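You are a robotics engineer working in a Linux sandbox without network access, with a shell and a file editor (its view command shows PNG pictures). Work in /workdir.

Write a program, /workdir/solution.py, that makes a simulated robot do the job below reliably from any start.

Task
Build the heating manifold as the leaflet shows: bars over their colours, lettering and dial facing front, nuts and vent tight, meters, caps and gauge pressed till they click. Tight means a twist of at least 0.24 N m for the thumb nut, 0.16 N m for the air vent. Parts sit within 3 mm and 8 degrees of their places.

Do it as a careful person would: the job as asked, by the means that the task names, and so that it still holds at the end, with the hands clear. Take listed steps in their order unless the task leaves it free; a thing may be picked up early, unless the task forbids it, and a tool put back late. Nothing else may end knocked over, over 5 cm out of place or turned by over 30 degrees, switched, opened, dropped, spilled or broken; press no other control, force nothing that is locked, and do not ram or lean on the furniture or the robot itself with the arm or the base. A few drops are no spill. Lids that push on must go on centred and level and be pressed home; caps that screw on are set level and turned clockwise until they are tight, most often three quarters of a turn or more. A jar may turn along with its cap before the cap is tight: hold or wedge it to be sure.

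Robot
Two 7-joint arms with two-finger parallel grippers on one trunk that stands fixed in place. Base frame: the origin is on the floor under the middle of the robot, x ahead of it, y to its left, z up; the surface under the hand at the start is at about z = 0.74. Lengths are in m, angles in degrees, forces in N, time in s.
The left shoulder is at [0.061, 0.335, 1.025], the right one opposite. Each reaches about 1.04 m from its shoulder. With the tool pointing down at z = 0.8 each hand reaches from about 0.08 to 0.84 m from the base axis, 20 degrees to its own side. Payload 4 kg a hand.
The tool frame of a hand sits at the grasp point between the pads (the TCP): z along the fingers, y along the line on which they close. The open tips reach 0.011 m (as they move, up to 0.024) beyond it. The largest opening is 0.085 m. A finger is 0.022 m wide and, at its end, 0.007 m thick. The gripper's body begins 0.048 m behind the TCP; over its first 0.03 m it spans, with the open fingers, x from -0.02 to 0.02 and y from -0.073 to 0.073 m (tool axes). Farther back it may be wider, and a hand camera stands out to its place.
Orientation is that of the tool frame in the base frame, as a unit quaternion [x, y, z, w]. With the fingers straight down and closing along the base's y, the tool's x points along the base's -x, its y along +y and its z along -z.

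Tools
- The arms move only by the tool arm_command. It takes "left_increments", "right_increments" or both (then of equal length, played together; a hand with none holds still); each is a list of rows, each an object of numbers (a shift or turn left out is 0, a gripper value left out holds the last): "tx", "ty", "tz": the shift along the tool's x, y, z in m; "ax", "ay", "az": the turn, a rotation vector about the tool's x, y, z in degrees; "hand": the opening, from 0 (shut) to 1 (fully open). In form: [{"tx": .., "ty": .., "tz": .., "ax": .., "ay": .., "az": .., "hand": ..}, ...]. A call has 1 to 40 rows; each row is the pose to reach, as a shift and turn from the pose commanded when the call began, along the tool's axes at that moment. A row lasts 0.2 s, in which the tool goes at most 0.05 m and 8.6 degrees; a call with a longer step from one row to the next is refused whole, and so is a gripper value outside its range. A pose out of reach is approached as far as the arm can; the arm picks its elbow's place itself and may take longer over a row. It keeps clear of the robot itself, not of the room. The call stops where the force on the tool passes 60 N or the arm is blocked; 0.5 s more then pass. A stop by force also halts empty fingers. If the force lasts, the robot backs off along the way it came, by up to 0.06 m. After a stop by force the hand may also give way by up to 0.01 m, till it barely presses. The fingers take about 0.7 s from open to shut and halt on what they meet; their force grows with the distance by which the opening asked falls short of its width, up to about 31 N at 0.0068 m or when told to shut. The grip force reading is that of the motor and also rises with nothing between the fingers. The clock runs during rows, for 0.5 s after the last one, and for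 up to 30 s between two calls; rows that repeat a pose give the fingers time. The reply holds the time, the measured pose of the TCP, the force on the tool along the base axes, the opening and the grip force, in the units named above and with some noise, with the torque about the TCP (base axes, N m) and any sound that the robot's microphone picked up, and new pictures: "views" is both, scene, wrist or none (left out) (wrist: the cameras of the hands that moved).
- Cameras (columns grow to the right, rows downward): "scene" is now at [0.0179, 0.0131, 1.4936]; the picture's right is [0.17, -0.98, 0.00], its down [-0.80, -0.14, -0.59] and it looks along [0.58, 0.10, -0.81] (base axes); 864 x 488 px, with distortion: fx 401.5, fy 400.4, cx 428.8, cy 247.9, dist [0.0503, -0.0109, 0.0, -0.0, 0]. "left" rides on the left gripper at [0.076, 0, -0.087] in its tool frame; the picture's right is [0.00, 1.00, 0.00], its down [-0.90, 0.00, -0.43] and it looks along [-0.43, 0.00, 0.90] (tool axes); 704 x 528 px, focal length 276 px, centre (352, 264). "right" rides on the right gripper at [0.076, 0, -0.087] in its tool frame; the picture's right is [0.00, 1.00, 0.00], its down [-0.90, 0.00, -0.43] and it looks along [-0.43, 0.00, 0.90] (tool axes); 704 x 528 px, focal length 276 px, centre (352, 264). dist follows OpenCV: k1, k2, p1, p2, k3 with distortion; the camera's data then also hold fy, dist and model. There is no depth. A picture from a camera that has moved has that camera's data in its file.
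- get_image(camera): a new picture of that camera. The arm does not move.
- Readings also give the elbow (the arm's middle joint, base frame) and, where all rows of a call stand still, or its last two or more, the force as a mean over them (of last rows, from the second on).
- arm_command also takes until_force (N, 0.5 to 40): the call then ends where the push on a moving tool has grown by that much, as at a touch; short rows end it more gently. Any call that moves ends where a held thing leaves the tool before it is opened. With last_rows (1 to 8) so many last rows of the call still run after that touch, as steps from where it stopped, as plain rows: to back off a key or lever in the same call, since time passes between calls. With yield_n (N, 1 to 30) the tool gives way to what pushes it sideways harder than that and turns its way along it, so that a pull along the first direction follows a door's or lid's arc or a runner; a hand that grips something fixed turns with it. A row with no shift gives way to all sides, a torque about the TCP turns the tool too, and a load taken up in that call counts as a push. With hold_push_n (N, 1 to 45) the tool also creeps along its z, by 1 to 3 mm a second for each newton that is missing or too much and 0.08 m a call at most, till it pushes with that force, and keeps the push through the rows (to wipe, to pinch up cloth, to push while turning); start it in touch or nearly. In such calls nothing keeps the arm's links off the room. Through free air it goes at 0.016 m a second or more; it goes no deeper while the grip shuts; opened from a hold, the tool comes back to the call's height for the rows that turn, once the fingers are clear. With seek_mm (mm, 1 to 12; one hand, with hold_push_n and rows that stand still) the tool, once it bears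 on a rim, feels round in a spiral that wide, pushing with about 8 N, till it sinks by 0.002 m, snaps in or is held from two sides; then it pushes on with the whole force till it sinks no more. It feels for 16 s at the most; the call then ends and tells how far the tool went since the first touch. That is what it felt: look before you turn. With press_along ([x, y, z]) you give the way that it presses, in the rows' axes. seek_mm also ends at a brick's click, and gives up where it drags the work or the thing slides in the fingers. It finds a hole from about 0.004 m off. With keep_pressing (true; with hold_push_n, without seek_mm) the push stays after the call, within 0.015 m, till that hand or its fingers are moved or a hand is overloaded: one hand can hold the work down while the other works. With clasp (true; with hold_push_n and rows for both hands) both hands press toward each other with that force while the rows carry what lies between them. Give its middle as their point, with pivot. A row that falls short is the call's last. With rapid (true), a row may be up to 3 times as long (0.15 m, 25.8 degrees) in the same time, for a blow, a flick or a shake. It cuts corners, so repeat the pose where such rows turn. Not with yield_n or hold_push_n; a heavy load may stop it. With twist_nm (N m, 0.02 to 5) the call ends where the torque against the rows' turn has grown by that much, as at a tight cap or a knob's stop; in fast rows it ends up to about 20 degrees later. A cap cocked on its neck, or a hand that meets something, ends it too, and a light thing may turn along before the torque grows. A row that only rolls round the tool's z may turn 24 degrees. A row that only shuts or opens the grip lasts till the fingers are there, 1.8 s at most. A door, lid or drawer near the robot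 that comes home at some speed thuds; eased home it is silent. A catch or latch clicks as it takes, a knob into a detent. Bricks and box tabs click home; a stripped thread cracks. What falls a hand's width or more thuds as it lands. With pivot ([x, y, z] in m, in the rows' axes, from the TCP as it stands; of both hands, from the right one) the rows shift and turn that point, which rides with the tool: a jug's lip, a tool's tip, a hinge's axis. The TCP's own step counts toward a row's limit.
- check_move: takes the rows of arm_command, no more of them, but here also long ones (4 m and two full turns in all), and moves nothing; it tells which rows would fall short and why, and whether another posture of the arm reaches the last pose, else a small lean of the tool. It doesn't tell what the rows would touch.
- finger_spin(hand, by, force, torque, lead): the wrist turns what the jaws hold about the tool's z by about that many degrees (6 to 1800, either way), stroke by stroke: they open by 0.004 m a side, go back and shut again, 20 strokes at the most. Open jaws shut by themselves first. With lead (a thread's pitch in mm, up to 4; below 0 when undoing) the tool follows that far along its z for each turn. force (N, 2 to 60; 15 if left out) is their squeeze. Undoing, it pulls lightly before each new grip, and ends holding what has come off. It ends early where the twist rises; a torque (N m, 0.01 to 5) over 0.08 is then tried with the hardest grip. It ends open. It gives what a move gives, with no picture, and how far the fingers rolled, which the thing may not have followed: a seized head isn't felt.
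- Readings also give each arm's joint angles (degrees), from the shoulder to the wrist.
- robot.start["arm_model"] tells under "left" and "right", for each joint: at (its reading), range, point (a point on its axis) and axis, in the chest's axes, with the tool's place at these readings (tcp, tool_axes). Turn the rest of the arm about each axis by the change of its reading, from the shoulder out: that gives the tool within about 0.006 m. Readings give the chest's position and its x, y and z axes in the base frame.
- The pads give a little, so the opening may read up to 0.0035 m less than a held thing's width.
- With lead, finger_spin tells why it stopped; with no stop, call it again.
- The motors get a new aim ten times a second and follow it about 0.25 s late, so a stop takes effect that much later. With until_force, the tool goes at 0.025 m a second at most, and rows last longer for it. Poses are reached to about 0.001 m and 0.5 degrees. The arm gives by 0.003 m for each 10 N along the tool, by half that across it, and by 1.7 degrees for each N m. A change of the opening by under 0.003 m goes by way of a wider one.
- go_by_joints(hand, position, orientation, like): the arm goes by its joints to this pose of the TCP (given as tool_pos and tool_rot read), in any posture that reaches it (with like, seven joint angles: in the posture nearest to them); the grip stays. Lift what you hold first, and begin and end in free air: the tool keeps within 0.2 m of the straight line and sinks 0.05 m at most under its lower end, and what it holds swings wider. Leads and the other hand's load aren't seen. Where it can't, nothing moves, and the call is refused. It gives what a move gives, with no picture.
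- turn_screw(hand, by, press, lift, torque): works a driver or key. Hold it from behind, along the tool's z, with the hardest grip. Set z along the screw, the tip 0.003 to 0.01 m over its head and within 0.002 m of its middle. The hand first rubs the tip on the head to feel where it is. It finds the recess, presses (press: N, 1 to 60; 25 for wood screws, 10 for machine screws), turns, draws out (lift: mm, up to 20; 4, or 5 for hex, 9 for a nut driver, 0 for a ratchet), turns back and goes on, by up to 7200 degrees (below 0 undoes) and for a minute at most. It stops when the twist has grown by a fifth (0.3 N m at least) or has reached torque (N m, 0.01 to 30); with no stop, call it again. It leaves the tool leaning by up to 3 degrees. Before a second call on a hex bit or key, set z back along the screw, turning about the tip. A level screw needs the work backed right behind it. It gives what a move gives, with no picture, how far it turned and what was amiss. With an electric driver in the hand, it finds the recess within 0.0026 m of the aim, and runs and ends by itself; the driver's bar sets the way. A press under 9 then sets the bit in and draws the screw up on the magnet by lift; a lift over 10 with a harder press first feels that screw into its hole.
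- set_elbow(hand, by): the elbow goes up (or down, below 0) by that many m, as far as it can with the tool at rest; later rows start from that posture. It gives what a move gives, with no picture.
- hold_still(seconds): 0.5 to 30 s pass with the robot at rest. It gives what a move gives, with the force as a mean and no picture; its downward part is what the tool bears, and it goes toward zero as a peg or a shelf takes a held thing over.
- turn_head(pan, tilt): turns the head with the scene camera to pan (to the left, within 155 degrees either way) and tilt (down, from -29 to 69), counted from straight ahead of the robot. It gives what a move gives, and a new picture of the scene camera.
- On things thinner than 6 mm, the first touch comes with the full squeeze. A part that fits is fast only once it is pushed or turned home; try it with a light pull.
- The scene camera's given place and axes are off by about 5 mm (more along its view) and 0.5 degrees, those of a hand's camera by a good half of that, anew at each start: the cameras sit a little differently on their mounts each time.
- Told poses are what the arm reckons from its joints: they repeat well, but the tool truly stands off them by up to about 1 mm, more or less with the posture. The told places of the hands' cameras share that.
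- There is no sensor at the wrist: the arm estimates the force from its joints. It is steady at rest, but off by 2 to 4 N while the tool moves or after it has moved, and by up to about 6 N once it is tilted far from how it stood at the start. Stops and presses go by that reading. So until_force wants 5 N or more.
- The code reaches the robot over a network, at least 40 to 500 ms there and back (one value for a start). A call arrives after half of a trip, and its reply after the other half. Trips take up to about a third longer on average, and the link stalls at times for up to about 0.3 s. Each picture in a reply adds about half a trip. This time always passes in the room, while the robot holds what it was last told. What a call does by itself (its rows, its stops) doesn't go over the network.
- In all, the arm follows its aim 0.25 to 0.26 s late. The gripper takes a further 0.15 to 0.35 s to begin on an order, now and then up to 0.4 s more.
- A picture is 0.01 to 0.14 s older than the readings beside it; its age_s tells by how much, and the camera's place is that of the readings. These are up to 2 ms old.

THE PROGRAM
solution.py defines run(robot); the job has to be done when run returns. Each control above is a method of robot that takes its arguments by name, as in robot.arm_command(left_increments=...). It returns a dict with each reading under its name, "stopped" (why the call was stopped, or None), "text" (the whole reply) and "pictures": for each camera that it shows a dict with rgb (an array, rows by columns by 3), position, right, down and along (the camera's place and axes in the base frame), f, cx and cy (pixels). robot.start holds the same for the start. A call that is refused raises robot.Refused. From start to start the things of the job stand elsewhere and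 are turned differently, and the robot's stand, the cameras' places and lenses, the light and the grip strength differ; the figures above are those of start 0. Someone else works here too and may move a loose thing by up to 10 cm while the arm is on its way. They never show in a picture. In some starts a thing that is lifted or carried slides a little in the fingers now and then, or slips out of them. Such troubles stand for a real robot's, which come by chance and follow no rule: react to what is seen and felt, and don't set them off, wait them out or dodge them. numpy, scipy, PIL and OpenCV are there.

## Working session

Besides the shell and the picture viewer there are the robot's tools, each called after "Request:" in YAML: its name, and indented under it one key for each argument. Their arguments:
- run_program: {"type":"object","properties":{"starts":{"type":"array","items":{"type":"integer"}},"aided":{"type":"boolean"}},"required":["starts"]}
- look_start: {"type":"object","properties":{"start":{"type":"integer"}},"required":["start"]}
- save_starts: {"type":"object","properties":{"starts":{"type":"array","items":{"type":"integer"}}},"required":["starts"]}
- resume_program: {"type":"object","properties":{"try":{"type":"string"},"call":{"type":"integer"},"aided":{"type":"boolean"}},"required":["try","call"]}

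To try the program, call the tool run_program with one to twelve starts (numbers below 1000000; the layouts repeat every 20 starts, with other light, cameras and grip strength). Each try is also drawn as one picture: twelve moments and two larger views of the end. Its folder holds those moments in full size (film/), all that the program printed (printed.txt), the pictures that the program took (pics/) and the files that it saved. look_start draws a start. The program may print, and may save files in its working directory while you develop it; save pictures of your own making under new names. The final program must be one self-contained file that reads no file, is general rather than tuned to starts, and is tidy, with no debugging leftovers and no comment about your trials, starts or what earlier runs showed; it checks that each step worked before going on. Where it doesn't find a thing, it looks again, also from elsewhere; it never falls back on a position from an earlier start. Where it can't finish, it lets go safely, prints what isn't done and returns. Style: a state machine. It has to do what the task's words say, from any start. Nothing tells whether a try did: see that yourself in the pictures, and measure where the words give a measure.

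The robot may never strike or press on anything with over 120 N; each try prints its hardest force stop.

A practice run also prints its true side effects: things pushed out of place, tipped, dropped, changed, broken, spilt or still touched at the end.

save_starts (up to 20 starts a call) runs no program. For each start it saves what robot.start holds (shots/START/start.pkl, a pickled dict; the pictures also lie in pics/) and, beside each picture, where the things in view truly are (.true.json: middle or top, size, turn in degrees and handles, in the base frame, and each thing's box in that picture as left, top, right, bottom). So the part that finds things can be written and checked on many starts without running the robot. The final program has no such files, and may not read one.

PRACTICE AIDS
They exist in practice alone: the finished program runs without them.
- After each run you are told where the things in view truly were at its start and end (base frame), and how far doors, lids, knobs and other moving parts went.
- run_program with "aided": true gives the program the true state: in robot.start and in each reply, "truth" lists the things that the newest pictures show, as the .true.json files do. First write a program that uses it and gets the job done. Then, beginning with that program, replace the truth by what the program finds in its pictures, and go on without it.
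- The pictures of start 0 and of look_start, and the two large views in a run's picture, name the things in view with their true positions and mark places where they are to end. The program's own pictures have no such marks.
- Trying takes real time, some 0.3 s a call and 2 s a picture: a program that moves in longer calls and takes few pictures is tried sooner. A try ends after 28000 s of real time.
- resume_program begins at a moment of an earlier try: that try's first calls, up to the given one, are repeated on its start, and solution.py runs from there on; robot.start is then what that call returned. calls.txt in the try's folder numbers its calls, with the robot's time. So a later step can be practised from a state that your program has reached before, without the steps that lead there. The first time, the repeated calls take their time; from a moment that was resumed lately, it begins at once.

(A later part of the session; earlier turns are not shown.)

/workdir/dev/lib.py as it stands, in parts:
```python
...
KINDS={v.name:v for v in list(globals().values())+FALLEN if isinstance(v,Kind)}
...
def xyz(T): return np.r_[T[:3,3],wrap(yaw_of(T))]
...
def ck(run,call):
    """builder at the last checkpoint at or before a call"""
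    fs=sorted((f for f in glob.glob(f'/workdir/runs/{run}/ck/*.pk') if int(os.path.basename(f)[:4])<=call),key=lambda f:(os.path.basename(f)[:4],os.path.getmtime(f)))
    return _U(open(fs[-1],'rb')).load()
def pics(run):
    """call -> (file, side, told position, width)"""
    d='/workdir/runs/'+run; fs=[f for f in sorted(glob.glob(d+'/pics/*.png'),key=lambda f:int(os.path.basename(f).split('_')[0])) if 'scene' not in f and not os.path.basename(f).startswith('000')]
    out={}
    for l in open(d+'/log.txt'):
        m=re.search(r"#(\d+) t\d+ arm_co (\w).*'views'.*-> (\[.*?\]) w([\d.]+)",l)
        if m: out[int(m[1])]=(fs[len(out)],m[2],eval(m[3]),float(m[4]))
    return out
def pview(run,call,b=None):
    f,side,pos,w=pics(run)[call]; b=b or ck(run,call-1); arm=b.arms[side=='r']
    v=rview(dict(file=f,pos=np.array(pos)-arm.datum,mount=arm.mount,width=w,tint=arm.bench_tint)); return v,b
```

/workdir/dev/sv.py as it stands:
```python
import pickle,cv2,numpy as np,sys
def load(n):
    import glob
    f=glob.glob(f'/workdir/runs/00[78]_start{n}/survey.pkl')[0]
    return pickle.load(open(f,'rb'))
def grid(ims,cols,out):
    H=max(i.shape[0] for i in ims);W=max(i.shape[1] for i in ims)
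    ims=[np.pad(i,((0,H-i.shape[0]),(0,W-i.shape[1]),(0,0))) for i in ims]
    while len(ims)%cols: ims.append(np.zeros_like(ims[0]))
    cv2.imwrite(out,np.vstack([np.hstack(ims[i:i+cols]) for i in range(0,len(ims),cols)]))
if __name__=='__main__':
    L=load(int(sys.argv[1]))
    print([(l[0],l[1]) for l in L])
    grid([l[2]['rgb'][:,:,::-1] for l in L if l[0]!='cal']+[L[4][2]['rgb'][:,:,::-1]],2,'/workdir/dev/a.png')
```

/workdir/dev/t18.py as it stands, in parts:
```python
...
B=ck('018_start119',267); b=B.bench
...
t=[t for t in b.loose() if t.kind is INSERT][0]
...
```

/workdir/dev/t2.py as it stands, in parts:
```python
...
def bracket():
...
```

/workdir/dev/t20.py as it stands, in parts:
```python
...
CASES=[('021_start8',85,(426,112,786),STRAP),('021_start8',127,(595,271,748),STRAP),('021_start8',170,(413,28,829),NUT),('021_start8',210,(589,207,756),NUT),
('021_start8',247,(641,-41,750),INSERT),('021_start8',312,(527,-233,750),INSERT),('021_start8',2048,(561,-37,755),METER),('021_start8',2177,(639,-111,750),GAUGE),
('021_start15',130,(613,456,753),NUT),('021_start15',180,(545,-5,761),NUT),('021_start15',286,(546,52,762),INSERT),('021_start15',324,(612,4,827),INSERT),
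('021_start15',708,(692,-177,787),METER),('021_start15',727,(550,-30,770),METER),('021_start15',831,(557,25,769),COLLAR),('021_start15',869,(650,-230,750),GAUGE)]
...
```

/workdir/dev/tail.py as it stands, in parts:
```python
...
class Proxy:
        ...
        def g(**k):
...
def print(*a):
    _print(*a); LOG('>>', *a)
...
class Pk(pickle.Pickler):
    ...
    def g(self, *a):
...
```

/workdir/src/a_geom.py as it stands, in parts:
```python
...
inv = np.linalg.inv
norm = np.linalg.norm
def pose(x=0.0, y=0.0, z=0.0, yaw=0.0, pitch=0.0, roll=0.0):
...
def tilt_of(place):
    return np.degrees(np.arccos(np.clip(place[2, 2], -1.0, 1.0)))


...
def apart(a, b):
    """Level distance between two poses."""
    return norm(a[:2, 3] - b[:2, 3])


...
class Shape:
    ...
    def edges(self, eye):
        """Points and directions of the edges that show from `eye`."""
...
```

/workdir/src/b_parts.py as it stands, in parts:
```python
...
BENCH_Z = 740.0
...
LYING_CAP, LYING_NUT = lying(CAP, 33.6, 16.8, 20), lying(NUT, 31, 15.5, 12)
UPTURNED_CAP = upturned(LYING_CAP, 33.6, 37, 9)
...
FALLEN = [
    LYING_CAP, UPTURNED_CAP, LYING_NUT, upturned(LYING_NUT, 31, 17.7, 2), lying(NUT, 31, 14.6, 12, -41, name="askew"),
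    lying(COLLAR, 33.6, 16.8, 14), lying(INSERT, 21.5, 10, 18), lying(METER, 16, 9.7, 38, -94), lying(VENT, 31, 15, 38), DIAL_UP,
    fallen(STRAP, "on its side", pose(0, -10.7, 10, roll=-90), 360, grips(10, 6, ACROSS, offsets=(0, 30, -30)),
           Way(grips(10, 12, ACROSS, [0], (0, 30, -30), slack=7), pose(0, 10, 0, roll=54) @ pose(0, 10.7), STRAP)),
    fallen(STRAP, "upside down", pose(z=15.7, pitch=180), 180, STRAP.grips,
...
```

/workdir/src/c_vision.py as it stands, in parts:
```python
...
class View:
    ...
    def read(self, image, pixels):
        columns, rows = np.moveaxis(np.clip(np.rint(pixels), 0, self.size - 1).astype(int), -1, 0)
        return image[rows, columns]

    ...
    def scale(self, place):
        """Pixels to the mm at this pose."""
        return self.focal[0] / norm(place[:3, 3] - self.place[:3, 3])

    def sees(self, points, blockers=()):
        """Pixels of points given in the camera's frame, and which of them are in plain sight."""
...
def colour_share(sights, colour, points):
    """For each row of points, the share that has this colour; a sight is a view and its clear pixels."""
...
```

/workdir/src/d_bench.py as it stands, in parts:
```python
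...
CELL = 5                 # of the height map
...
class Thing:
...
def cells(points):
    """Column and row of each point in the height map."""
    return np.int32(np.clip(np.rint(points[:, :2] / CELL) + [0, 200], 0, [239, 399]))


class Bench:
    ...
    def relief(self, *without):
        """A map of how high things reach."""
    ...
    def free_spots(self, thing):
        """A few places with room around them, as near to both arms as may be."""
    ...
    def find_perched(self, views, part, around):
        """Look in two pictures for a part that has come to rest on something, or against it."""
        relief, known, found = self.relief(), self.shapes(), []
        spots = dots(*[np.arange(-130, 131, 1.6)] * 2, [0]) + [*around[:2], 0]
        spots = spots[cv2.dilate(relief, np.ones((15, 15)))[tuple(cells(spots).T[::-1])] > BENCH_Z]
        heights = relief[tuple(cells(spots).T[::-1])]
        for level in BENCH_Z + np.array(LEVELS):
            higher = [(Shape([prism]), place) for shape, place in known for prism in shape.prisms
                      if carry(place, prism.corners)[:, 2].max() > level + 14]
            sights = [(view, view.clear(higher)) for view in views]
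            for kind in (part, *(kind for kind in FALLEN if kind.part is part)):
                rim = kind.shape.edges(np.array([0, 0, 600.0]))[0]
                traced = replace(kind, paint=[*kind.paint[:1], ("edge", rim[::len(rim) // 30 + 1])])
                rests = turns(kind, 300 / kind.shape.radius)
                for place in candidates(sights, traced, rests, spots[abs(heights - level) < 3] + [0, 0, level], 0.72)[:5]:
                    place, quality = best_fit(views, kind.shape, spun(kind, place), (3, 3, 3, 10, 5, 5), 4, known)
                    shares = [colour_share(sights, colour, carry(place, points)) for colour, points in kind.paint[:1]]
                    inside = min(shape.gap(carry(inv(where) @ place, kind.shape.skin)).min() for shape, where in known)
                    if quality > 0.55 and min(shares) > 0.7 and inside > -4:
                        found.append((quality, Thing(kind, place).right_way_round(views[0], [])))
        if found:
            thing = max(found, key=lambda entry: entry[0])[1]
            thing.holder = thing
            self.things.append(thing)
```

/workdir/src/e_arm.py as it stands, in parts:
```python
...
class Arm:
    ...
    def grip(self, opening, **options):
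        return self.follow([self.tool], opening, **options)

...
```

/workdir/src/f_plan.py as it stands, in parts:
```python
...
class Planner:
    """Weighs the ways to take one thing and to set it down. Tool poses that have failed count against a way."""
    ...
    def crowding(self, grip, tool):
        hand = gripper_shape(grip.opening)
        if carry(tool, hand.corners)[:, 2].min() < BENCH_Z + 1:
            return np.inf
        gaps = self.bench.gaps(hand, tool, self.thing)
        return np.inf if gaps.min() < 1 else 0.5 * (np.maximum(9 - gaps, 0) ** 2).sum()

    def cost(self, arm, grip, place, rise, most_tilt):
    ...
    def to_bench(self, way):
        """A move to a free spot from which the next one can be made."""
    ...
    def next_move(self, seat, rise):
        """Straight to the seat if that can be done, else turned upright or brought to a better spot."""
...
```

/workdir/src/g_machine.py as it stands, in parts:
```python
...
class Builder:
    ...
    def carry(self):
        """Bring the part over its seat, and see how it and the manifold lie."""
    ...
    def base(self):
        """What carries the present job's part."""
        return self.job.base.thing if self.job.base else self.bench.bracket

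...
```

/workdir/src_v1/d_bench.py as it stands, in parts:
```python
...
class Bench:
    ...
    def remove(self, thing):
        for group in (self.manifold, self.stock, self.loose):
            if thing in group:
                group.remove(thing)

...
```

```bash
cd /workdir; cat dev/mk.py dev/tail.py dev/h_drop.py dev/lib.py dev/t20.py dev/t22.py dev/lg.sh dev/ev.sh; nproc; free -g
```

```text
"""mk.py [final] [ck=path] [state=name] [hook=file]"""
import sys,glob
src=''.join(open(f).read() for f in sorted(glob.glob('/workdir/src/[a-z]_*.py')))
if 'final' not in sys.argv:
    cfg=dict(a.split('=',1) for a in sys.argv[1:])
    if 'ck' in cfg: cfg['ck']=sorted(glob.glob('/workdir/runs/'+cfg['ck']+'*'))[0]; print(cfg['ck'])
    hook=open('/workdir/dev/'+cfg['hook']).read() if 'hook' in cfg else ''
    src+=open('/workdir/dev/tail.py').read().replace('__CFG__',repr(cfg)).replace('__HOOK__',hook)
open('/workdir/solution.py','w').write(src); compile(src,'s','exec')


# ---- development harness
import pickle, os, time, io, traceback
CFG = dict(__CFG__)
class Proxy:
    def __init__(s, robot, n): s._r, s.n, s.start, s.Refused, s.last = robot, n, robot.start, robot.Refused, None
    def __getattr__(s, name):
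        f = getattr(s._r, name)
        def g(**k):
            s.n += 1
            try: r = f(**k)
            except s._r.Refused as e:
                LOG(f'   #{s.n} {name} REFUSED {e}'); raise
            s.last = r
            side = k.get('hand') or ('left' if 'left_increments' in k else 'right')
            opt = {a: (np.round(b, 2).tolist() if isinstance(b, (list, float)) else b) for a, b in k.items() if 'increments' not in a and a not in ('hand', 'position', 'orientation', 'like')}
            rows = k.get(side + '_increments')
            extra = [l for l in r['text'].split('\n') if l.split(':')[0] not in r and l.strip() and not l.startswith(('time_s', 'stopped'))]
            other = {a: b for a, b in r.items() if not a.startswith(('left', 'right', 'chest', 'head', 'time_s', 'text', 'pictures', 'truth', 'stopped'))}
            if r.get('truth'): TRUTH(r['truth'])
            if side + '_tool_pos' in r:
                LOG(f"   #{s.n} t{r['time_s']:.0f} {name[:6]} {side[0]} n{len(rows or [])} {opt} -> {np.round(1000*np.array(r[side+'_tool_pos']),1).tolist()} w{1000*r[side+'_gripper_width']:.1f} F{r[side+'_ft_force']} g{r[side+'_finger_force']:.0f} T{r[side+'_ft_torque'][2]} j3,7 {r[side+'_joint angles'][2]:.0f},{r[side+'_joint angles'][6]:.0f} ey{1000*r[side+'_elbow'][1]:.0f} {(r['stopped'] or '').split('; the commanded')[0].replace('the force on the tool changed by as much as was asked','TOUCH').replace('stopped in row','@')} {other or ''} {extra or ''}")
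            return r
        return g
_SEEN = []
def TRUTH(t):
    things = t['things'] if isinstance(t, dict) and 'things' in t else t
    if isinstance(things, dict): things = [x for v in things.values() for x in (v['things'] if isinstance(v, dict) else v)]
    for x in things:
        if 'centre' not in x: continue
        key = (x['name'], np.r_[1000 * np.array(x['centre']), x['yaw'], x['tilt']])
        if not any(n == key[0] and abs(v - key[1])[:3].max() < 1.5 and abs(v[4] - key[1][4]) < 2 and (abs(v[3] - key[1][3]) < 2 or 'nut' not in n and 'vent' not in n) for n, v in _SEEN):
            _SEEN.append(key); LOG('        T', key[0], np.round(key[1]).astype(int).tolist())
_LOGF = []
def LOG(*a):
    if not _LOGF: _LOGF.append(open('log.txt', 'w'))
    _print(*a, file=_LOGF[0], flush=True)
_print = print
def print(*a):
    _print(*a); LOG('>>', *a)
def xyz(T): return np.round(np.r_[T[:3, 3], wrap(yaw_of(T)), tilt_of(T)], 1).tolist()
KINDS = {v.name: v for v in list(globals().values()) + FALLEN if isinstance(v, Kind)}
class Pk(pickle.Pickler):
    def persistent_id(s, o):
        if isinstance(o, Proxy): return 'robot'
        if isinstance(o, Kind): return o.name
        if isinstance(o, dict) and 'pictures' in o: return 'reply'
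    def reducer_override(s, o):
        if isinstance(o, type) and globals().get(o.__name__) is o and o.__name__ in ('Builder', 'Arm', 'Bench', 'Thing', 'Job', 'Plan', 'View', 'Shape', 'Prism', 'Grip', 'Way'):
            return eval, (f"__import__('builtins')._G['{o.__name__}']",)
        return NotImplemented
def unpk(path, robot):
    import builtins; builtins._G = globals()
    class U(pickle.Unpickler):
        def persistent_load(s, i): return robot if i == 'robot' else None if i == 'reply' else KINDS[i]
    return U(open(path, 'rb')).load()
def wrap_state(name):
    f = getattr(Builder, name)
    def g(self, *a):
        os.makedirs('ck', exist_ok=True)
        with open(f'ck/{self.robot.n:04d}_{name}.pk', 'wb') as o: Pk(o).dump(self)
        t = time.process_time(); LOG(f'[{self.robot.n}] {name} {self.job.name if self.job else ""}')
        r = f(self, *a)
        if name in ('choose', 'approach', 'regrip') and self.job and self.plan and self.plan.arm:
            p = self.plan; c = p.arm.coordinates(p.thing.place @ p.grip.place)
            LOG('     plan', self.job.name, p.arm.side, p.thing.kind.name, xyz(p.thing.place), 'hand yaw %.0f lean %.0f' % (c[3], c[4]), 'RELAY ' + p.result.kind.name + str(xyz(p.result.place)) if p.result else '', 'cpu', round(time.process_time() - t, 1))
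        if name in ('calibrate', 'search'):
            LOG('     ', 'lacking', [k.name for k in self.lacking()], 'missing', [t.kind.name for t in self.bench.missing], 'leaflet', xyz(self.bench.leaflet)[:2], 'datum', [round(a.datum[2], 1) for a in self.arms], 'cpu', round(time.process_time() - t, 1))
            for t in self.bench.things:
                if name == 'calibrate' or t.kind.part in self.bench.astray and not t.holder: LOG('     ', t.kind.name, xyz(t.place))
        return r
    g.__name__ = name
    setattr(Builder, name, g)
for _n in 'survey calibrate search choose approach grasp carry seat press tighten release inspect regrip set_down recover finish'.split(): wrap_state(_n)
_fit = fit
def fit(views, shape, place, *a, **k):
    r = _fit(views, shape, place, *a, **k)
    import sys as _s
    fr = _s._getframe(1)
    if fr.f_code.co_name == 'track' or 'self' in fr.f_locals and isinstance(fr.f_locals['self'], Builder): LOG('     fit', fr.f_code.co_name, 'd', xyz(inv(place) @ r[0]), 'at', xyz(r[0])[:3], 'q%.2f' % r[1])
    return r
_match = Bench.match
def match(self, view, thing, *a):
    r = _match(self, view, thing, *a)
    LOG('     match', thing.kind.name, None if r is None else xyz(inv(thing.place) @ r)[:4])
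    return r
Bench.match = match
_choose0 = Builder.choose
def choose(self):
    if any(j.done and j.name == CFG.get("until", "").replace("_", " ") for j in self.jobs): raise StopIteration
    return _choose0(self)
Builder.choose = choose
__HOOK__
def run(robot):
    try:
        if CFG.get('ck'):
            n = int(os.path.basename(CFG['ck'])[:4]); p = Proxy(robot, n); b = unpk(CFG['ck'], p)
            state = getattr(b, CFG.get('state') or os.path.basename(CFG['ck'])[5:-3])
            fresh = leaflet_jobs()
            for j, k in zip(b.jobs, fresh):
                for a, v in vars(k).items():
                    if a not in ('base', 'thing') and (a not in vars(j) or a in ('seat', 'entry', 'clicks', 'twist', 'thread')): setattr(j, a, v)
            for arm in b.arms:
                arm.reply = robot.start
        else:
            p = Proxy(robot, 0); b = Builder(p); state = b.choose
        b.run(state)
    except StopIteration: pass
    except Exception:
        print(traceback.format_exc())
import random
DROP = dict(done=set(), armed=None, searches=0, rng=None)
_carry0, _follow0, _search0, _choose1 = Builder.carry, Arm.follow, Builder.search, Builder.choose
def carry_(self):
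    if DROP['rng'] is None: DROP['rng'] = random.Random(int(self.bench.bracket.place[0, 3]) + int(CFG.get('seed', 0)))
    kinds = CFG.get('kinds')
    if self.job.name not in DROP['done'] and ('bar' not in self.job.name if not kinds else any(k in self.job.name for k in kinds.split(','))):
        DROP['done'].add(self.job.name); DROP['armed'] = self; DROP['searches'] = 0
    return _carry0(self)
def follow_(self, poses, opening=None, **options):
    b = DROP['armed']
    if b is None: return _follow0(self, poses, opening, **options)
    DROP['armed'] = None
    k = DROP['rng'].randrange(int(len(poses) * float(CFG.get('late', 0.25))), len(poses))
    poses = (poses + [poses[-1]] * 3)[:k + 3]; rows = []
    for i, tool in enumerate(poses[:40]):
        step = inv(self.tool) @ tool; turn = Rotation.from_matrix(step[:3, :3]).as_rotvec(degrees=True)
        rows.append(dict(zip(("tx", "ty", "tz", "ax", "ay", "az"), map(float, [*step[:3, 3] / 1000, *turn]))))
        if i >= k - 1: rows[-1]['hand'] = min(1.0, (b.plan.grip.width + 8) / 85)
    self.call("arm_command", **{self.side + "_increments": rows})
    self.grip(0)
    raise Setback('HOOK drop at %s' % np.round(poses[k][:3, 3]).tolist())
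def skip(self, why):
    print('HOOK skip', self.job.name, why); self.jobs.remove(self.job); self.tries, self.failed, self.spots, self.clues = 0, [], None, []
    DROP['searches'] = 0
def search_(self):
    DROP['searches'] += 1
    if DROP['searches'] > 7 and self.job.name in DROP['done']:
        skip(self, 'not found'); return self.choose
    return _search0(self)
def choose_(self):
    if self.job and self.job in self.jobs and self.tries >= 9: skip(self, 'tries')
    return _choose1(self)
Builder.carry, Arm.follow, Builder.search, Builder.choose = carry_, follow_, search_, choose_
import glob,pickle,sys,time,json,re,os,builtins
exec(''.join(open(f).read() for f in sorted(glob.glob('/workdir/src/[a-z]_*.py'))))
sys.path.insert(0,'/workdir/dev')
from sv import load,grid as sheet
np.set_printoptions(suppress=True,precision=2,linewidth=170)
builtins._G=globals()
KINDS={v.name:v for v in list(globals().values())+FALLEN if isinstance(v,Kind)}
def mkview(l,mount=None,tint=None,block=()):
    tag,side,p,tool,w,truth=l
    if side=='scene': v=View(p,camera_place(p),block)
    else:
        t=frame((camera_place(p)@inv(MOUNT))[:3,:3],tool[:3,3])
        v=View(p,t@(MOUNT if mount is None else mount),[(gripper_shape(round(w),False),t)],tint); v.tool=t
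    v.rgb=np.ascontiguousarray(p['rgb']); v.tag=tag; v.side=side
    return v
def xyz(T): return np.r_[T[:3,3],wrap(yaw_of(T))]
def draw(view,items,scale=2,crop=None,blockers=()):
    im=cv2.resize(view.rgb[:,:,::-1],None,fx=scale,fy=scale,interpolation=cv2.INTER_CUBIC).copy(); U=[]
    for shape,place in items:
        if not shape.drawn: continue
        _,uv,_=view.outline(shape,inv(view.place)@place,blockers); U.append(uv)
        for u in (uv+0.5)*scale-0.5: cv2.circle(im,tuple(np.round(u*16).astype(int)),10,(0,255,0),-1,cv2.LINE_AA,4)
    if crop is not None and sum(map(len,U)):
        U=np.vstack(U); lo=np.maximum((U.min(0)-crop)*scale,0).astype(int); hi=((U.max(0)+crop)*scale).astype(int); im=im[lo[1]:hi[1],lo[0]:hi[0]]
    return im
def records(): return pickle.load(open('/workdir/dev/ds.pk','rb'))
def rview(r):
    p=json.load(open(r['file'][:-3]+'json')); p['rgb']=cv2.imread(r['file'])[:,:,::-1].copy()
    t=frame((camera_place(p)@inv(MOUNT))[:3,:3],r['pos'])
    v=View(p,t@r['mount'],[(gripper_shape(round(r['width']),False),t)],r['tint']); v.tool=t; v.rgb=p['rgb']; return v
def rbench(r):
    b=Bench(); b.missing=[]; b.leaflet=r['leaflet']; T=lambda g,h=None:[Thing(globals()[n],p.copy(),h) for n,p in r[g] if n!='STAND']
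    b.bracket.place=r['manifold'][0][1]; b.things=[b.bracket]+T('manifold',b.bracket)[1:]+T('holders')+T('stock',b.rack)+T('loose'); return b
class _U(pickle.Unpickler):
    def persistent_load(s,i): return None if i in('robot','reply') else KINDS[i]
def ck(run,call):
    """builder at the last checkpoint at or before a call"""
    fs=sorted((f for f in glob.glob(f'/workdir/runs/{run}/ck/*.pk') if int(os.path.basename(f)[:4])<=call),key=lambda f:(os.path.basename(f)[:4],os.path.getmtime(f)))
    return _U(open(fs[-1],'rb')).load()
def pics(run):
    """call -> (file, side, told position, width)"""
    d='/workdir/runs/'+run; fs=[f for f in sorted(glob.glob(d+'/pics/*.png'),key=lambda f:int(os.path.basename(f).split('_')[0])) if 'scene' not in f and not os.path.basename(f).startswith('000')]
    out={}
    for l in open(d+'/log.txt'):
        m=re.search(r"#(\d+) t\d+ arm_co (\w).*'views'.*-> (\[.*?\]) w([\d.]+)",l)
        if m: out[int(m[1])]=(fs[len(out)],m[2],eval(m[3]),float(m[4]))
    return out
def pview(run,call,b=None):
    f,side,pos,w=pics(run)[call]; b=b or ck(run,call-1); arm=b.arms[side=='r']
    v=rview(dict(file=f,pos=np.array(pos)-arm.datum,mount=arm.mount,width=w,tint=arm.bench_tint)); return v,b
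exec(open('/workdir/dev/lib.py').read())
CASES=[('021_start8',85,(426,112,786),STRAP),('021_start8',127,(595,271,748),STRAP),('021_start8',170,(413,28,829),NUT),('021_start8',210,(589,207,756),NUT),
('021_start8',247,(641,-41,750),INSERT),('021_start8',312,(527,-233,750),INSERT),('021_start8',2048,(561,-37,755),METER),('021_start8',2177,(639,-111,750),GAUGE),
('021_start15',130,(613,456,753),NUT),('021_start15',180,(545,-5,761),NUT),('021_start15',286,(546,52,762),INSERT),('021_start15',324,(612,4,827),INSERT),
('021_start15',708,(692,-177,787),METER),('021_start15',727,(550,-30,770),METER),('021_start15',831,(557,25,769),COLLAR),('021_start15',869,(650,-230,750),GAUGE)]
if __name__=='__main__':
  ims=[]
  for run,call,at,kind in CASES[:8]:
    P=pics(run); B=ck(run,call); best=[]
    for k in [k for k in sorted(P) if call<k<call+26]:
        v,_=pview(run,k,B); px,sh=v.sees(carry(inv(v.place),[at]))
        if sh[0] and (px[0]>30).all() and (px[0]<v.size-30).all(): best.append((norm(v.place[:2,3]-at[:2])+0.3*v.place[2,3],k,v,px[0]))
    for _,k,v,px in sorted(best,key=lambda e:e[0])[:2]:
        r=int(60*v.scale(pose(*at))); im=cv2.getRectSubPix(v.rgb[:,:,::-1].copy(),(2*r,2*r),tuple(map(float,px))); im=cv2.resize(im,(190,190),interpolation=cv2.INTER_CUBIC)
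        cv2.putText(im,f'{run[9:]}:{k} {kind.name}',(2,12),0,0.42,(0,255,255),1); ims.append(im)
  while len(ims)%8: ims.append(ims[0]*0)
  cv2.imwrite('/tmp/a.png',np.vstack([np.hstack(ims[i:i+8]) for i in range(0,len(ims),8)]))
exec(open('/workdir/dev/t20.py').read().split("if __name__")[0])
CASES[7]=('021_start8',2177,(672,-40,751),GAUGE); CASES[15]=('021_start15',869,(555,-225,751),GAUGE)
for run,call,at,kind in CASES:
    P=pics(run); B=ck(run,call); b=B.bench; b.astray={kind}; L=[]
    b.things=[t for t in b.things if not (t.kind.part is kind and apart(t.place,pose(*at))<40 and not t.holder)]
    for k in [k for k in sorted(P) if call<k<call+26]:
        v,_=pview(run,k,B); px,sh=v.sees(carry(inv(v.place),[at]))
        if sh[0] and (px[0]>30).all() and (px[0]<v.size-30).all(): L.append((norm(v.place[:2,3]-at[:2])+0.3*v.place[2,3],k,v))
    L=sorted(L,key=lambda e:e[0]); print(run[9:],kind.name,at,end=' : ')
    for _,k,v in L[:3]:
        c=copy.copy(b); c.things=list(b.things); t=time.time()
        print(k,[(f.kind.name[len(kind.name):],xyz(f.place).round().astype(int).tolist()) for f in c.notice(v) if f.kind.part is kind and not any(apart(f.place,o.place)<5 for o in b.loose())],end=' ')
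    print('%.1fs'%(time.time()-t))
#!/bin/bash
# lg.sh run from to [width] : log lines between two call numbers, compact
awk -v a=$2 -v b=$3 '{ if (match($0,/^ +#[0-9]+/)) {n=substr($1,2)+0} else if (match($0,/^\[[0-9]+\]/)) {n=substr($1,2)+0.5} } n>=a && n<=b+0.4' /workdir/runs/$1/log.txt | sed -e 's/arm_co //' -e "s/'until_force'/uf/" -e "s/{'views': 'wrist'}/pic/" -e 's/ {} / /' -e 's/(\(left\|right\) hand)//' -e 's/^ *//' -e 's/, /,/g' -e 's/ ey[-0-9]*//' -e 's/\.0\([],]\)/\1/g' | cut -c1-${4:-150}
#!/bin/bash
# ev.sh run pattern before after [nth] : compact log around the nth '>>' line matching
n=$(grep -n "^>> .*$2" /workdir/runs/$1/log.txt | sed -n "${5:-1}p" | cut -d: -f1)
sed -n "$((n-$3)),$((n+$4))p" /workdir/runs/$1/log.txt | grep -v "fit follow_slide" | sed -e 's/arm_co //' -e "s/'until_force'/uf/" -e "s/{'views': 'wrist'}/pic/" -e 's/ {} / /' -e 's/(\(left\|right\) hand)//' -e 's/^ *//' -e 's/, /,/g' -e 's/ T[-0-9.]* j3.* ey[-0-9]*//' -e 's/\.0\([],]\)/\1/g' -e 's/ -> / /' -e 's/datum.*//' -e 's/cpu.*//' | cut -c1-${6:-140}
2
               total        used        free      shared  buff/cache   available
Mem:               3           0           3           0           0           3
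Swap:              0           0           0
```

```bash
cd /workdir; cat dev/t10.py; echo ------; cat dev/t13.py; echo -----; ls runs | tr '\n' ' '; ls dev/*.py | xargs grep -l Planner; df -h /workdir | tail -1
```

```text
exec(open('/workdir/dev/lib.py').read())
import collections
R=[r for r in records() if r['state']=='approach' and r['thing'][0] in('STRAP','NUT','INSERT','CAP','COLLAR')]
bad=0;E=collections.defaultdict(list);t0=time.time()
for r in R:
    v=rview(r); b=rbench(r); pl=r['thing'][1]; kind=globals()[r['thing'][0]]
    if len(sys.argv)>1: b.astray=set(SCATTERED)|{METER,VENT}
    n=len(b.loose()); old=[(t.kind,t.place) for t in b.loose()]
    F=b.notice(v); f=[t for t in F if t.kind is kind and apart(t.place,pl)<15]
    odd=[(t.kind.name,xyz(t.place)[:2]) for t in F if not any(k is t.kind and apart(p,t.place)<15 for k,p in old)]
    if not f or odd or len(b.loose())!=n: print(r['run'],r['call'],kind.name,len(f),odd,len(b.loose())-n)
    if f: E[kind.name].append(apart(f[0].place,r['after']))
print({k:(len(e),np.round(np.sort(e)[-3:],1)) for k,e in E.items()},(time.time()-t0)/len(R))
------
exec(open('/workdir/dev/lib.py').read())
run='013_start11'
for call in ():
    v,B=pview(run,call); b=B.bench; b.missing=[b.bracket]; old=b.bracket.place; b.shift(b.bracket,old@pose(60,-50,0,12)); t=time.time(); b.find_missing([v]); print(call,len(b.missing),xyz(inv(old)@b.bracket.place),time.time()-t)
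for call in (199,202,203,216,232,235,249,262,288,291,298):
    v,B=pview(run,call); b=B.bench; b.astray={CAP}; print(call,[(t.kind.name,xyz(t.place).round()[[0,1,3]].tolist(),round(sense(v,t.kind,t.place),1)) for t in b.notice(v) if t.kind.part is CAP])
for run in ('013_start6','013_start11'):
  for call,p in pics(run).items():
    B=ck(run,call-1)
    if B.held is not None and p[3]>5 and call<272:
        v,_=pview(run,call,B); pinch=B.plan.grip.pinch(); sh=B.plan.thing.kind.shape.moved(inv(pinch)@B.held); st=v.tool@pinch
        F=[fit([v],sh,raised(st,-d),(2,0.4,2,0,2.5),4) for d in (0,5,10,15)]
        F+=[fit([v],sh,max(F,key=lambda r:r[1])[0],(2,0.4,2,0,2.5),4)]
        print(call,B.job.name,' '.join('%.1f:%.2f'%((inv(st)@p)[2,3],q) for p,q in F),end='\n')
-----
002_start4 003_start0 004_start0 005_start0 006_start0 007_start0 007_start2 008_start1 008_start10 008_start12 008_start14 008_start16 008_start19 008_start3 008_start4 008_start5 008_start7 009_start0 010_start0 011_start0 012_start10 012_start11 012_start12 012_start3 012_start4 012_start5 012_start6 012_start7 012_start8 012_start9 013_start11 013_start6 014_start100 014_start101 014_start102 014_start103 014_start104 014_start105 014_start107 014_start110 014_start112 014_start114 015_start112 016_start112 017_start114 018_start11 018_start113 018_start116 018_start118 018_start119 018_start5 018_start6 018_start9 019_start9 020_start9 021_start15 021_start8 022_start217 dev/t17.py
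dev/t18.py
/dev/vda        252G  3.9G   78G   5% /
```

```bash
cd /workdir; cat dev/t17.py; echo -----; cat dev/t18.py; echo; (timeout 560 python3 dev/t10.py > /tmp/t10.out 2>&1 &) ; cat > dev/t23.py <<'E'
exec(open('/workdir/dev/t20.py').read().split("if __name__")[0])
for run,call,at,kind in [CASES[i] for i in (2,4,6,9,10,11,12,13,14)]:
    P=pics(run); B=ck(run,call); b=B.bench; b.astray={kind}; L=[]
    b.things=[t for t in b.things if not (t.kind.part is kind and apart(t.place,pose(*at))<40 and not t.holder)]
    for k in [k for k in sorted(P) if call<k<call+26]:
        v,_=pview(run,k,B); px,sh=v.sees(carry(inv(v.place),[at]))
        if sh[0] and (px[0]>30).all() and (px[0]<v.size-30).all(): L.append((norm(v.place[:2,3]-at[:2])+0.3*v.place[2,3],k,v))
    L=sorted(L,key=lambda e:e[0]); print(run[9:],kind.name,at,[(k,int(norm(v.place[:3,3]-at))) for _,k,v in L[:2]],end=' : ')
    if len(L)<2: print(); continue
    n=len(b.things); t=time.time()
    b.find_perched([v for _,k,v in L[:2]],kind,np.array(at)+[20,-30,0])
    print([(f.kind.name,xyz(f.place).round().astype(int).tolist(),round(tilt_of(f.place))) for f in b.things[n:]],'%.1fs'%(time.time()-t),flush=True)
E
timeout 550 python3 dev/t23.py
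```

```text
exec(open('/workdir/dev/lib.py').read())
for s in (100,101,102,103,104,105,107,110,112,114):
    for f in sorted(glob.glob(f'/workdir/runs/014_start{s}/ck/*regrip*'))[:3]:
        B=_U(open(f,'rb')).load(); t=time.time()
        if B.job.twist:
            p=Planner(B.bench,B.arms,B.job.thing,[]).to_turn()
            print(s,B.job.name,p and (p.arm.side,int(p.swing),round(180-tilt_of(p.grip.place)),p.arm.within_reach(p.goal@p.grip.place)[1]),round(time.time()-t,1),end=' | ')
    print()
B=ck('014_start102',170); p=B.plan_move([t for t in B.bench.loose() if t.kind is INSERT][0],B.arms); print(p.arm.side,p.result,p.arm.coordinates(p.thing.place@p.grip.place))
-----
exec(open('/workdir/dev/lib.py').read())
B=ck('018_start119',267); b=B.bench
print(xyz(b.leaflet),xyz(b.rack.place))
for t in b.loose(): print(t.kind.name,xyz(t.place))
t=[t for t in b.loose() if t.kind is INSERT][0]
P=Planner(b,B.arms,t,[]); arm=B.arms[1]
for g in t.kind.grips:
    tool=t.place@g.place; c=arm.coordinates(tool); pc=posture_cost(arm,tool,15,8)
    if pc<np.inf: print('yaw %.0f lean %.0f'%(c[3],c[4]),round(pc,1),b.gaps(gripper_shape(g.opening),tool,t).round(0))
v,_=pview('018_start119',257); cv2.imwrite('/tmp/a.png',v.rgb[:,:,::-1])
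print(pics('018_start119').keys())

8 thumb nut (413, 28, 829) [(187, 150), (179, 154)] : [('thumb nut', [414, 29, 819, 6], 0)] 12.3s
8 insert (641, -41, 750) [(252, 253), (263, 151)] : [('insert on its side', [579, 35, 824, 160], 1)] 2.2s
8 meter (561, -37, 755) [(2067, 243), (2068, 159)] : [] 4.8s
15 thumb nut (545, -5, 761) [(186, 241), (201, 244)] : [('thumb nut', [545, -6, 751, -1], 2)] 13.9s
15 insert (546, 52, 762) [(304, 243), (306, 248)] : [('insert on its side', [541, 53, 750, -14], 5)] 3.1s
15 insert (612, 4, 827) [(344, 176), (341, 179)] : [('insert on its side', [543, 53, 751, -14], 1)] 3.1s
15 meter (692, -177, 787) [(717, 215), (716, 218)] : [('meter', [693, -177, 758, 10], 1)] 3.0s
15 meter (550, -30, 770) [(743, 234), (742, 235)] : [] 4.2s
15 collar (557, 25, 769) [(848, 235), (851, 236)] : [('collar on its side', [557, 26, 752, 170], 4)] 2.3s
```

```bash
cd /workdir; cat /tmp/t10.out; grep -n " T .*insert" runs/021_start8/log.txt | sed -n 1,30p | cut -c1-90; grep -n " T .*meter" runs/021_start15/log.txt | sed -n 1,20p| cut -c1-90
cat > /tmp/x.py <<'E'
exec(open('/workdir/dev/lib.py').read())
ims=[]
for run,k,at in (('021_start8',252,(579,35,830)),('021_start8',263,(579,35,830)),('021_start15',743,(550,-30,770)),('021_start15',742,(550,-30,770)),('021_start15',344,(612,4,827)),('021_start15',341,(612,4,827))):
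    v,_=pview(run,k); px,sh=v.sees(carry(inv(v.place),[at])); r=int(60*v.scale(pose(*at))); im=cv2.getRectSubPix(v.rgb[:,:,::-1].copy(),(2*r,2*r),tuple(map(float,px[0]))); ims.append(cv2.resize(im,(250,250),interpolation=cv2.INTER_CUBIC))
cv2.imwrite('/tmp/a.png',np.hstack(ims))
E
python3 /tmp/x.py
```

```text
{'strap': (17, array([ 1.2,  1.2, 19.6])), 'thumb nut': (14, array([0.6, 0.7, 0.8])), 'insert': (15, array([0.5, 1.6, 1.9])), 'cap': (7, array([0.1, 0.1, 0.6])), 'collar': (3, array([0.1, 0.2, 0.2]))} 0.4885686848844801
9:        T valve insert [459, -368, 755, 61, 0]
11:        T valve insert [765, 19, 755, 161, 0]
13:        T valve insert [682, -344, 755, -31, 0]
570:        T valve insert [765, 18, 778, 160, 0]
573:        T valve insert [641, -41, 750, -148, 86]
604:        T valve insert [640, -40, 750, -134, 91]
606:        T valve insert [640, -40, 769, -134, 91]
609:        T valve insert [349, 258, 764, -34, 158]
616:        T valve insert [640, -40, 776, -133, 91]
622:        T valve insert [639, -40, 757, -133, 91]
640:        T valve insert [640, -40, 750, -149, 88]
642:        T valve insert [640, -40, 773, -149, 88]
646:        T valve insert [351, -202, 772, 148, 178]
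653:        T valve insert [351, -199, 771, 148, 176]
655:        T valve insert [350, -200, 762, 148, 176]
657:        T valve insert [351, -200, 755, 146, 180]
673:        T valve insert [351, -200, 755, 143, 178]
675:        T valve insert [350, -200, 775, 143, 178]
678:        T valve insert [394, 13, 862, 176, 178]
686:        T valve insert [393, 15, 847, 176, 179]
690:        T valve insert [391, 16, 835, 177, 179]
719:        T valve insert [460, -368, 777, 61, 0]
722:        T valve insert [527, -233, 750, 104, 86]
768:        T valve insert [682, -344, 774, -31, 1]
771:        T valve insert [432, 45, 860, -21, 1]
779:        T valve insert [431, 47, 841, -21, 1]
781:        T valve insert [430, 45, 828, -21, 0]
3465:        T valve insert [392, 15, 835, 172, 176]
3466:        T valve insert [432, 45, 828, -20, 1]
16:        T flow meter [732, -175, 775, -90, 0]
18:        T flow meter [732, -235, 775, -90, 0]
1502:        T flow meter [732, -175, 797, -90, 0]
1505:        T flow meter [675, -70, 750, -16, 95]
1543:        T flow meter [675, -70, 772, -18, 95]
1547:        T flow meter [376, 120, 788, -159, 35]
1549:        T flow meter [359, 109, 794, -150, 1]
1555:        T flow meter [361, 109, 777, -150, 1]
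1557:        T flow meter [360, 110, 771, -150, 1]
1575:        T flow meter [509, 127, 879, -148, 0]
1583:        T flow meter [510, 127, 860, -148, 0]
1585:        T flow meter [510, 127, 844, -148, 0]
1607:        T flow meter [732, -235, 798, -90, 0]
1610:        T flow meter [692, -177, 787, -77, 0]
2027:        T flow meter [695, -119, 750, 101, 95]
```

View /tmp/a.png

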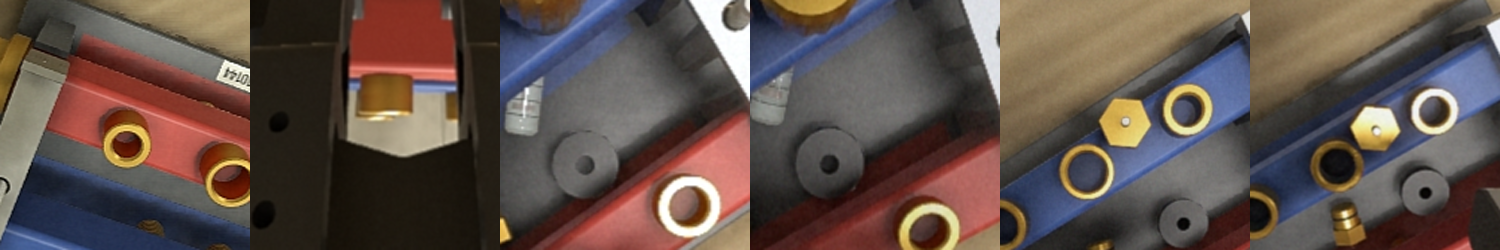

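```bash
cd /workdir; cat dev/sub.py | head -20; python3 - <<'E'
p='src/d_bench.py'; s=open(p).read()
old="""                    shares = [colour_share(sights, colour, carry(place, points)) for colour, points in kind.paint[:1]]
"""
new="""                    shares = [colour_share([sight], colour, carry(place, points)) for sight in sights]
"""
assert old in s; s=s.replace(old,new)
old="""                rim = kind.shape.edges(np.array([0, 0, 600.0]))[0]
                traced = replace(kind, paint=[*kind.paint[:1], ("edge", rim[::len(rim) // 30 + 1])])
"""
new="""                rim, (colour, points) = kind.shape.edges(np.array([0, 0, 600.0]))[0], kind.paint[0]
                traced = replace(kind, paint=[(colour, points), ("edge", rim[::len(rim) // 30 + 1])])
"""
assert old in s; s=s.replace(old,new)
s=s.replace("quality > 0.55 and min(shares) > 0.7 and inside > -4","quality > 0.55 and min(shares) > 0.6 and inside > -4")
open(p,'w').write(s)
E
cat > dev/t24.py <<'E'
exec(open('/workdir/dev/lib.py').read())
import random
for run,call in (('022_start217',60),('021_start8',80)):
  B=ck(run,call); b=B.bench; rng=random.Random(1)
  for kind in FALLEN:
    out=[]
    for trial in range(3):
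        rel=b.relief(); room=CELL*cv2.distanceTransform(np.uint8(rel<=BENCH_Z),cv2.DIST_L2,5)
        while True:
            at=np.array([[rng.uniform(380,720),rng.uniform(-350,350),BENCH_Z]])
            if room[tuple(cells(at).T[::-1])][0]>kind.shape.radius+10: break
        t=Thing(kind,pose(*at[0],rng.uniform(0,360))); seq=[]; t0=time.time()
        job=next(j for j in B.jobs if j.kind is kind.part)
        seat=b.bracket.place@(job.base.seat if job.base else pose())@job.seat
        for step in range(5):
            b.things.append(t); p=Planner(b,B.arms,t,[]).next_move(seat,job.entry); b.things.remove(t)
            if not p: seq.append('NONE'); break
            if not p.result: seq.append('seat'); break
            seq.append('=' if p.result.kind is t.kind else 'R'); t=p.result
        out.append(''.join(seq)+'(%.0fs)'%(time.time()-t0))
    print(run,kind.name,out,flush=True)
E
(timeout 570 python3 dev/t23.py > /tmp/t23.out 2>&1 &); timeout 560 python3 dev/t24.py; cat /tmp/t23.out
```

```text
def sub(f,*pairs):
    f='/workdir/src/'+[x for x in __import__('os').listdir('/workdir/src') if x.startswith(f+'_')][0] if len(f)==1 else f
    s=open(f).read()
    for a,b in pairs:
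        assert s.count(a)>=1,(f,a)
        s=s.replace(a,b)
    open(f,'w').write(s)
022_start217 cap on its side ['Rseat(0s)', '=Rseat(2s)', '=Rseat(1s)']
022_start217 cap upside down ['RRseat(1s)', 'RRseat(1s)', '=RRseat(3s)']
022_start217 thumb nut on its side ['=Rseat(1s)', '=====(6s)', 'Rseat(0s)']
022_start217 thumb nut upside down ['=R=Rseat(4s)', '=R=Rseat(4s)', 'R====(4s)']
022_start217 thumb nut askew ['Rseat(0s)', '=Rseat(1s)', '=Rseat(1s)']
022_start217 collar on its side ['Rseat(0s)', 'Rseat(1s)', '=Rseat(2s)']
022_start217 insert on its side ['=Rseat(1s)', '=====(4s)', '==Rseat(2s)']
022_start217 meter on its side ['==Rseat(2s)', '=Rseat(2s)', '=Rseat(2s)']
022_start217 air vent on its side ['Rseat(0s)', 'Rseat(1s)', 'Rseat(1s)']
022_start217 gauge on its back ['=Rseat(1s)', 'Rseat(0s)', 'Rseat(0s)']
022_start217 strap on its side ['Rseat(0s)', 'Rseat(1s)', 'Rseat(1s)']
022_start217 strap upside down ['=Rseat(1s)', 'Rseat(0s)', 'Rseat(0s)']
021_start8 cap on its side ['Rseat(0s)', 'Rseat(0s)', 'Rseat(0s)']
021_start8 cap upside down ['=====(10s)', 'R====(4s)', '=RRseat(3s)']
021_start8 thumb nut on its side ['=====(4s)', 'Rseat(1s)', 'Rseat(1s)']
021_start8 thumb nut upside down ['=RRseat(4s)', '=====(5s)', '=RRseat(2s)']
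021_start8 thumb nut askew ['Rseat(0s)', 'Rseat(0s)', '=====(2s)']
021_start8 collar on its side ['=Rseat(1s)', 'Rseat(0s)', 'Rseat(0s)']
021_start8 insert on its side ['=====(3s)', 'Rseat(0s)', '==Rseat(1s)']
021_start8 meter on its side ['Rseat(0s)', 'Rseat(0s)', '=====(2s)']
021_start8 air vent on its side ['=Rseat(1s)', '==Rseat(1s)', 'Rseat(0s)']
021_start8 gauge on its back ['=Rseat(0s)', '=Rseat(0s)', '=Rseat(0s)']
021_start8 strap on its side ['Rseat(0s)', 'Rseat(0s)', 'Rseat(0s)']
021_start8 strap upside down ['Rseat(0s)', 'Rseat(0s)', 'Rseat(0s)']
8 thumb nut (413, 28, 829) [(187, 150), (179, 154)] : [('thumb nut', [414, 29, 819, 6], 0)] 18.1s
8 insert (641, -41, 750) [(252, 253), (263, 151)] : [] 2.6s
8 meter (561, -37, 755) [(2067, 243), (2068, 159)] : [] 7.0s
15 thumb nut (545, -5, 761) [(186, 241), (201, 244)] : [('thumb nut', [545, -6, 751, -1], 2)] 20.9s
15 insert (546, 52, 762) [(304, 243), (306, 248)] : [('insert on its side', [541, 53, 750, -14], 5)] 4.9s
15 insert (612, 4, 827) [(344, 176), (341, 179)] : [('insert on its side', [543, 53, 751, -14], 1)] 4.8s
15 meter (692, -177, 787) [(717, 215), (716, 218)] : [('meter', [693, -177, 758, 10], 1)] 4.3s
15 meter (550, -30, 770) [(743, 234), (742, 235)] : [] 6.9s
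15 collar (557, 25, 769) [(848, 235), (851, 236)] : [('collar on its side', [557, 26, 752, 170], 4)] 3.3s
```

```bash
cd /workdir; cat > /tmp/x.py <<'E'
exec(open('/workdir/dev/lib.py').read())
import random
B=ck('022_start217',60); b=B.bench
print([s[:2] for s in b.free_spots(Thing(LYING_NUT,pose()))])
for kind in (LYING_NUT,KINDS['insert on its side'],UPTURNED_CAP):
  spot=b.free_spots(Thing(kind,pose()))[0]
  for yaw in range(0,360 if kind.repeat else 1,30):
    t=Thing(kind,pose(*spot,yaw)); b.things.append(t); P=Planner(b,B.arms,t,[])
    cs=[(round(P.cost(a,g,t.place,15,8)),a.side[0],round(180-tilt_of(g.place))) for g in kind.righting.grips for a in B.arms if P.cost(a,g,t.place,15,8)<np.inf]
    p=P.to_bench(kind.righting); b.things.remove(t)
    print(kind.name,yaw,cs,p and (p.arm.side,round(180-tilt_of(p.grip.place)),round(P.crowding(p.grip,t.place@p.grip.place),2)))
E
python3 /tmp/x.py
```

```text
[array([350., -80.]), array([350., 130.]), array([ 360., -190.])]
thumb nut on its side 0 [(4, 'l', 30), (3, 'l', 20)] ('left', 30, np.float64(0.0))
thumb nut on its side 30 [(4, 'l', 30), (3, 'l', 20)] ('left', 30, np.float64(0.0))
thumb nut on its side 60 [(6, 'l', 30), (4, 'l', 20)] ('left', 30, np.float64(0.0))
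thumb nut on its side 90 [(6, 'r', 45), (6, 'l', 30), (6, 'r', 30), (4, 'l', 20)] ('right', 45, np.float64(0.0))
thumb nut on its side 120 [(2, 'r', 45), (5, 'l', 30), (2, 'r', 30), (3, 'l', 20), (2, 'r', 20)] ('right', 45, np.float64(0.0))
thumb nut on its side 150 [(1, 'r', 45), (3, 'l', 30), (1, 'r', 30), (2, 'l', 20), (1, 'r', 20)] ('right', 45, np.float64(0.0))
thumb nut on its side 180 [(1, 'l', 30), (0, 'r', 30), (1, 'l', 20), (0, 'r', 20)] ('left', 30, np.float64(0.0))
thumb nut on its side 210 [(2, 'l', 30), (0, 'r', 30), (2, 'l', 20), (0, 'r', 20), (7, 'l', 45)] ('left', 45, np.float64(0.0))
thumb nut on its side 240 [(4, 'l', 45), (2, 'r', 45), (3, 'l', 30), (0, 'r', 30), (3, 'l', 20), (0, 'r', 20)] ('right', 45, np.float64(0.79))
thumb nut on its side 270 [(3, 'r', 45), (7, 'l', 30), (1, 'r', 30), (0, 'r', 20)] ('right', 45, np.float64(0.0))
thumb nut on its side 300 [(2, 'r', 45), (1, 'r', 30), (1, 'r', 20)] ('right', 45, np.float64(0.0))
thumb nut on its side 330 [(3, 'r', 45), (2, 'r', 30), (2, 'r', 20)] ('right', 45, np.float64(0.0))
insert on its side 0 [(4, 'l', 30), (3, 'l', 20)] ('left', 30, np.float64(0.0))
insert on its side 30 [(4, 'l', 30), (3, 'l', 20)] ('left', 30, np.float64(0.0))
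insert on its side 60 [(6, 'l', 30), (4, 'l', 20)] ('left', 30, np.float64(0.0))
insert on its side 90 [(6, 'r', 45), (6, 'l', 30), (6, 'r', 30), (4, 'l', 20)] ('right', 45, np.float64(0.0))
insert on its side 120 [(2, 'r', 45), (5, 'l', 30), (2, 'r', 30), (3, 'l', 20), (2, 'r', 20)] ('right', 45, np.float64(0.0))
insert on its side 150 [(1, 'r', 45), (3, 'l', 30), (1, 'r', 30), (2, 'l', 20), (1, 'r', 20)] ('right', 45, np.float64(0.0))
insert on its side 180 [(1, 'l', 30), (0, 'r', 30), (1, 'l', 20), (0, 'r', 20)] ('left', 30, np.float64(0.0))
insert on its side 210 [(2, 'l', 30), (0, 'r', 30), (2, 'l', 20), (0, 'r', 20), (7, 'l', 45)] ('left', 45, np.float64(0.0))
insert on its side 240 [(5, 'l', 45), (3, 'r', 45), (3, 'l', 30), (0, 'r', 30), (3, 'l', 20), (0, 'r', 20)] ('right', 45, np.float64(1.39))
insert on its side 270 [(3, 'r', 45), (7, 'l', 30), (1, 'r', 30), (0, 'r', 20)] ('right', 45, np.float64(0.02))
insert on its side 300 [(3, 'r', 45), (1, 'r', 30), (1, 'r', 20)] ('right', 45, np.float64(0.0))
insert on its side 330 [(3, 'r', 45), (2, 'r', 30), (2, 'r', 20)] ('right', 45, np.float64(0.0))
cap upside down 0 [(4, 'l', 30), (3, 'l', 20)] ('left', 30, np.float64(0.0))
```

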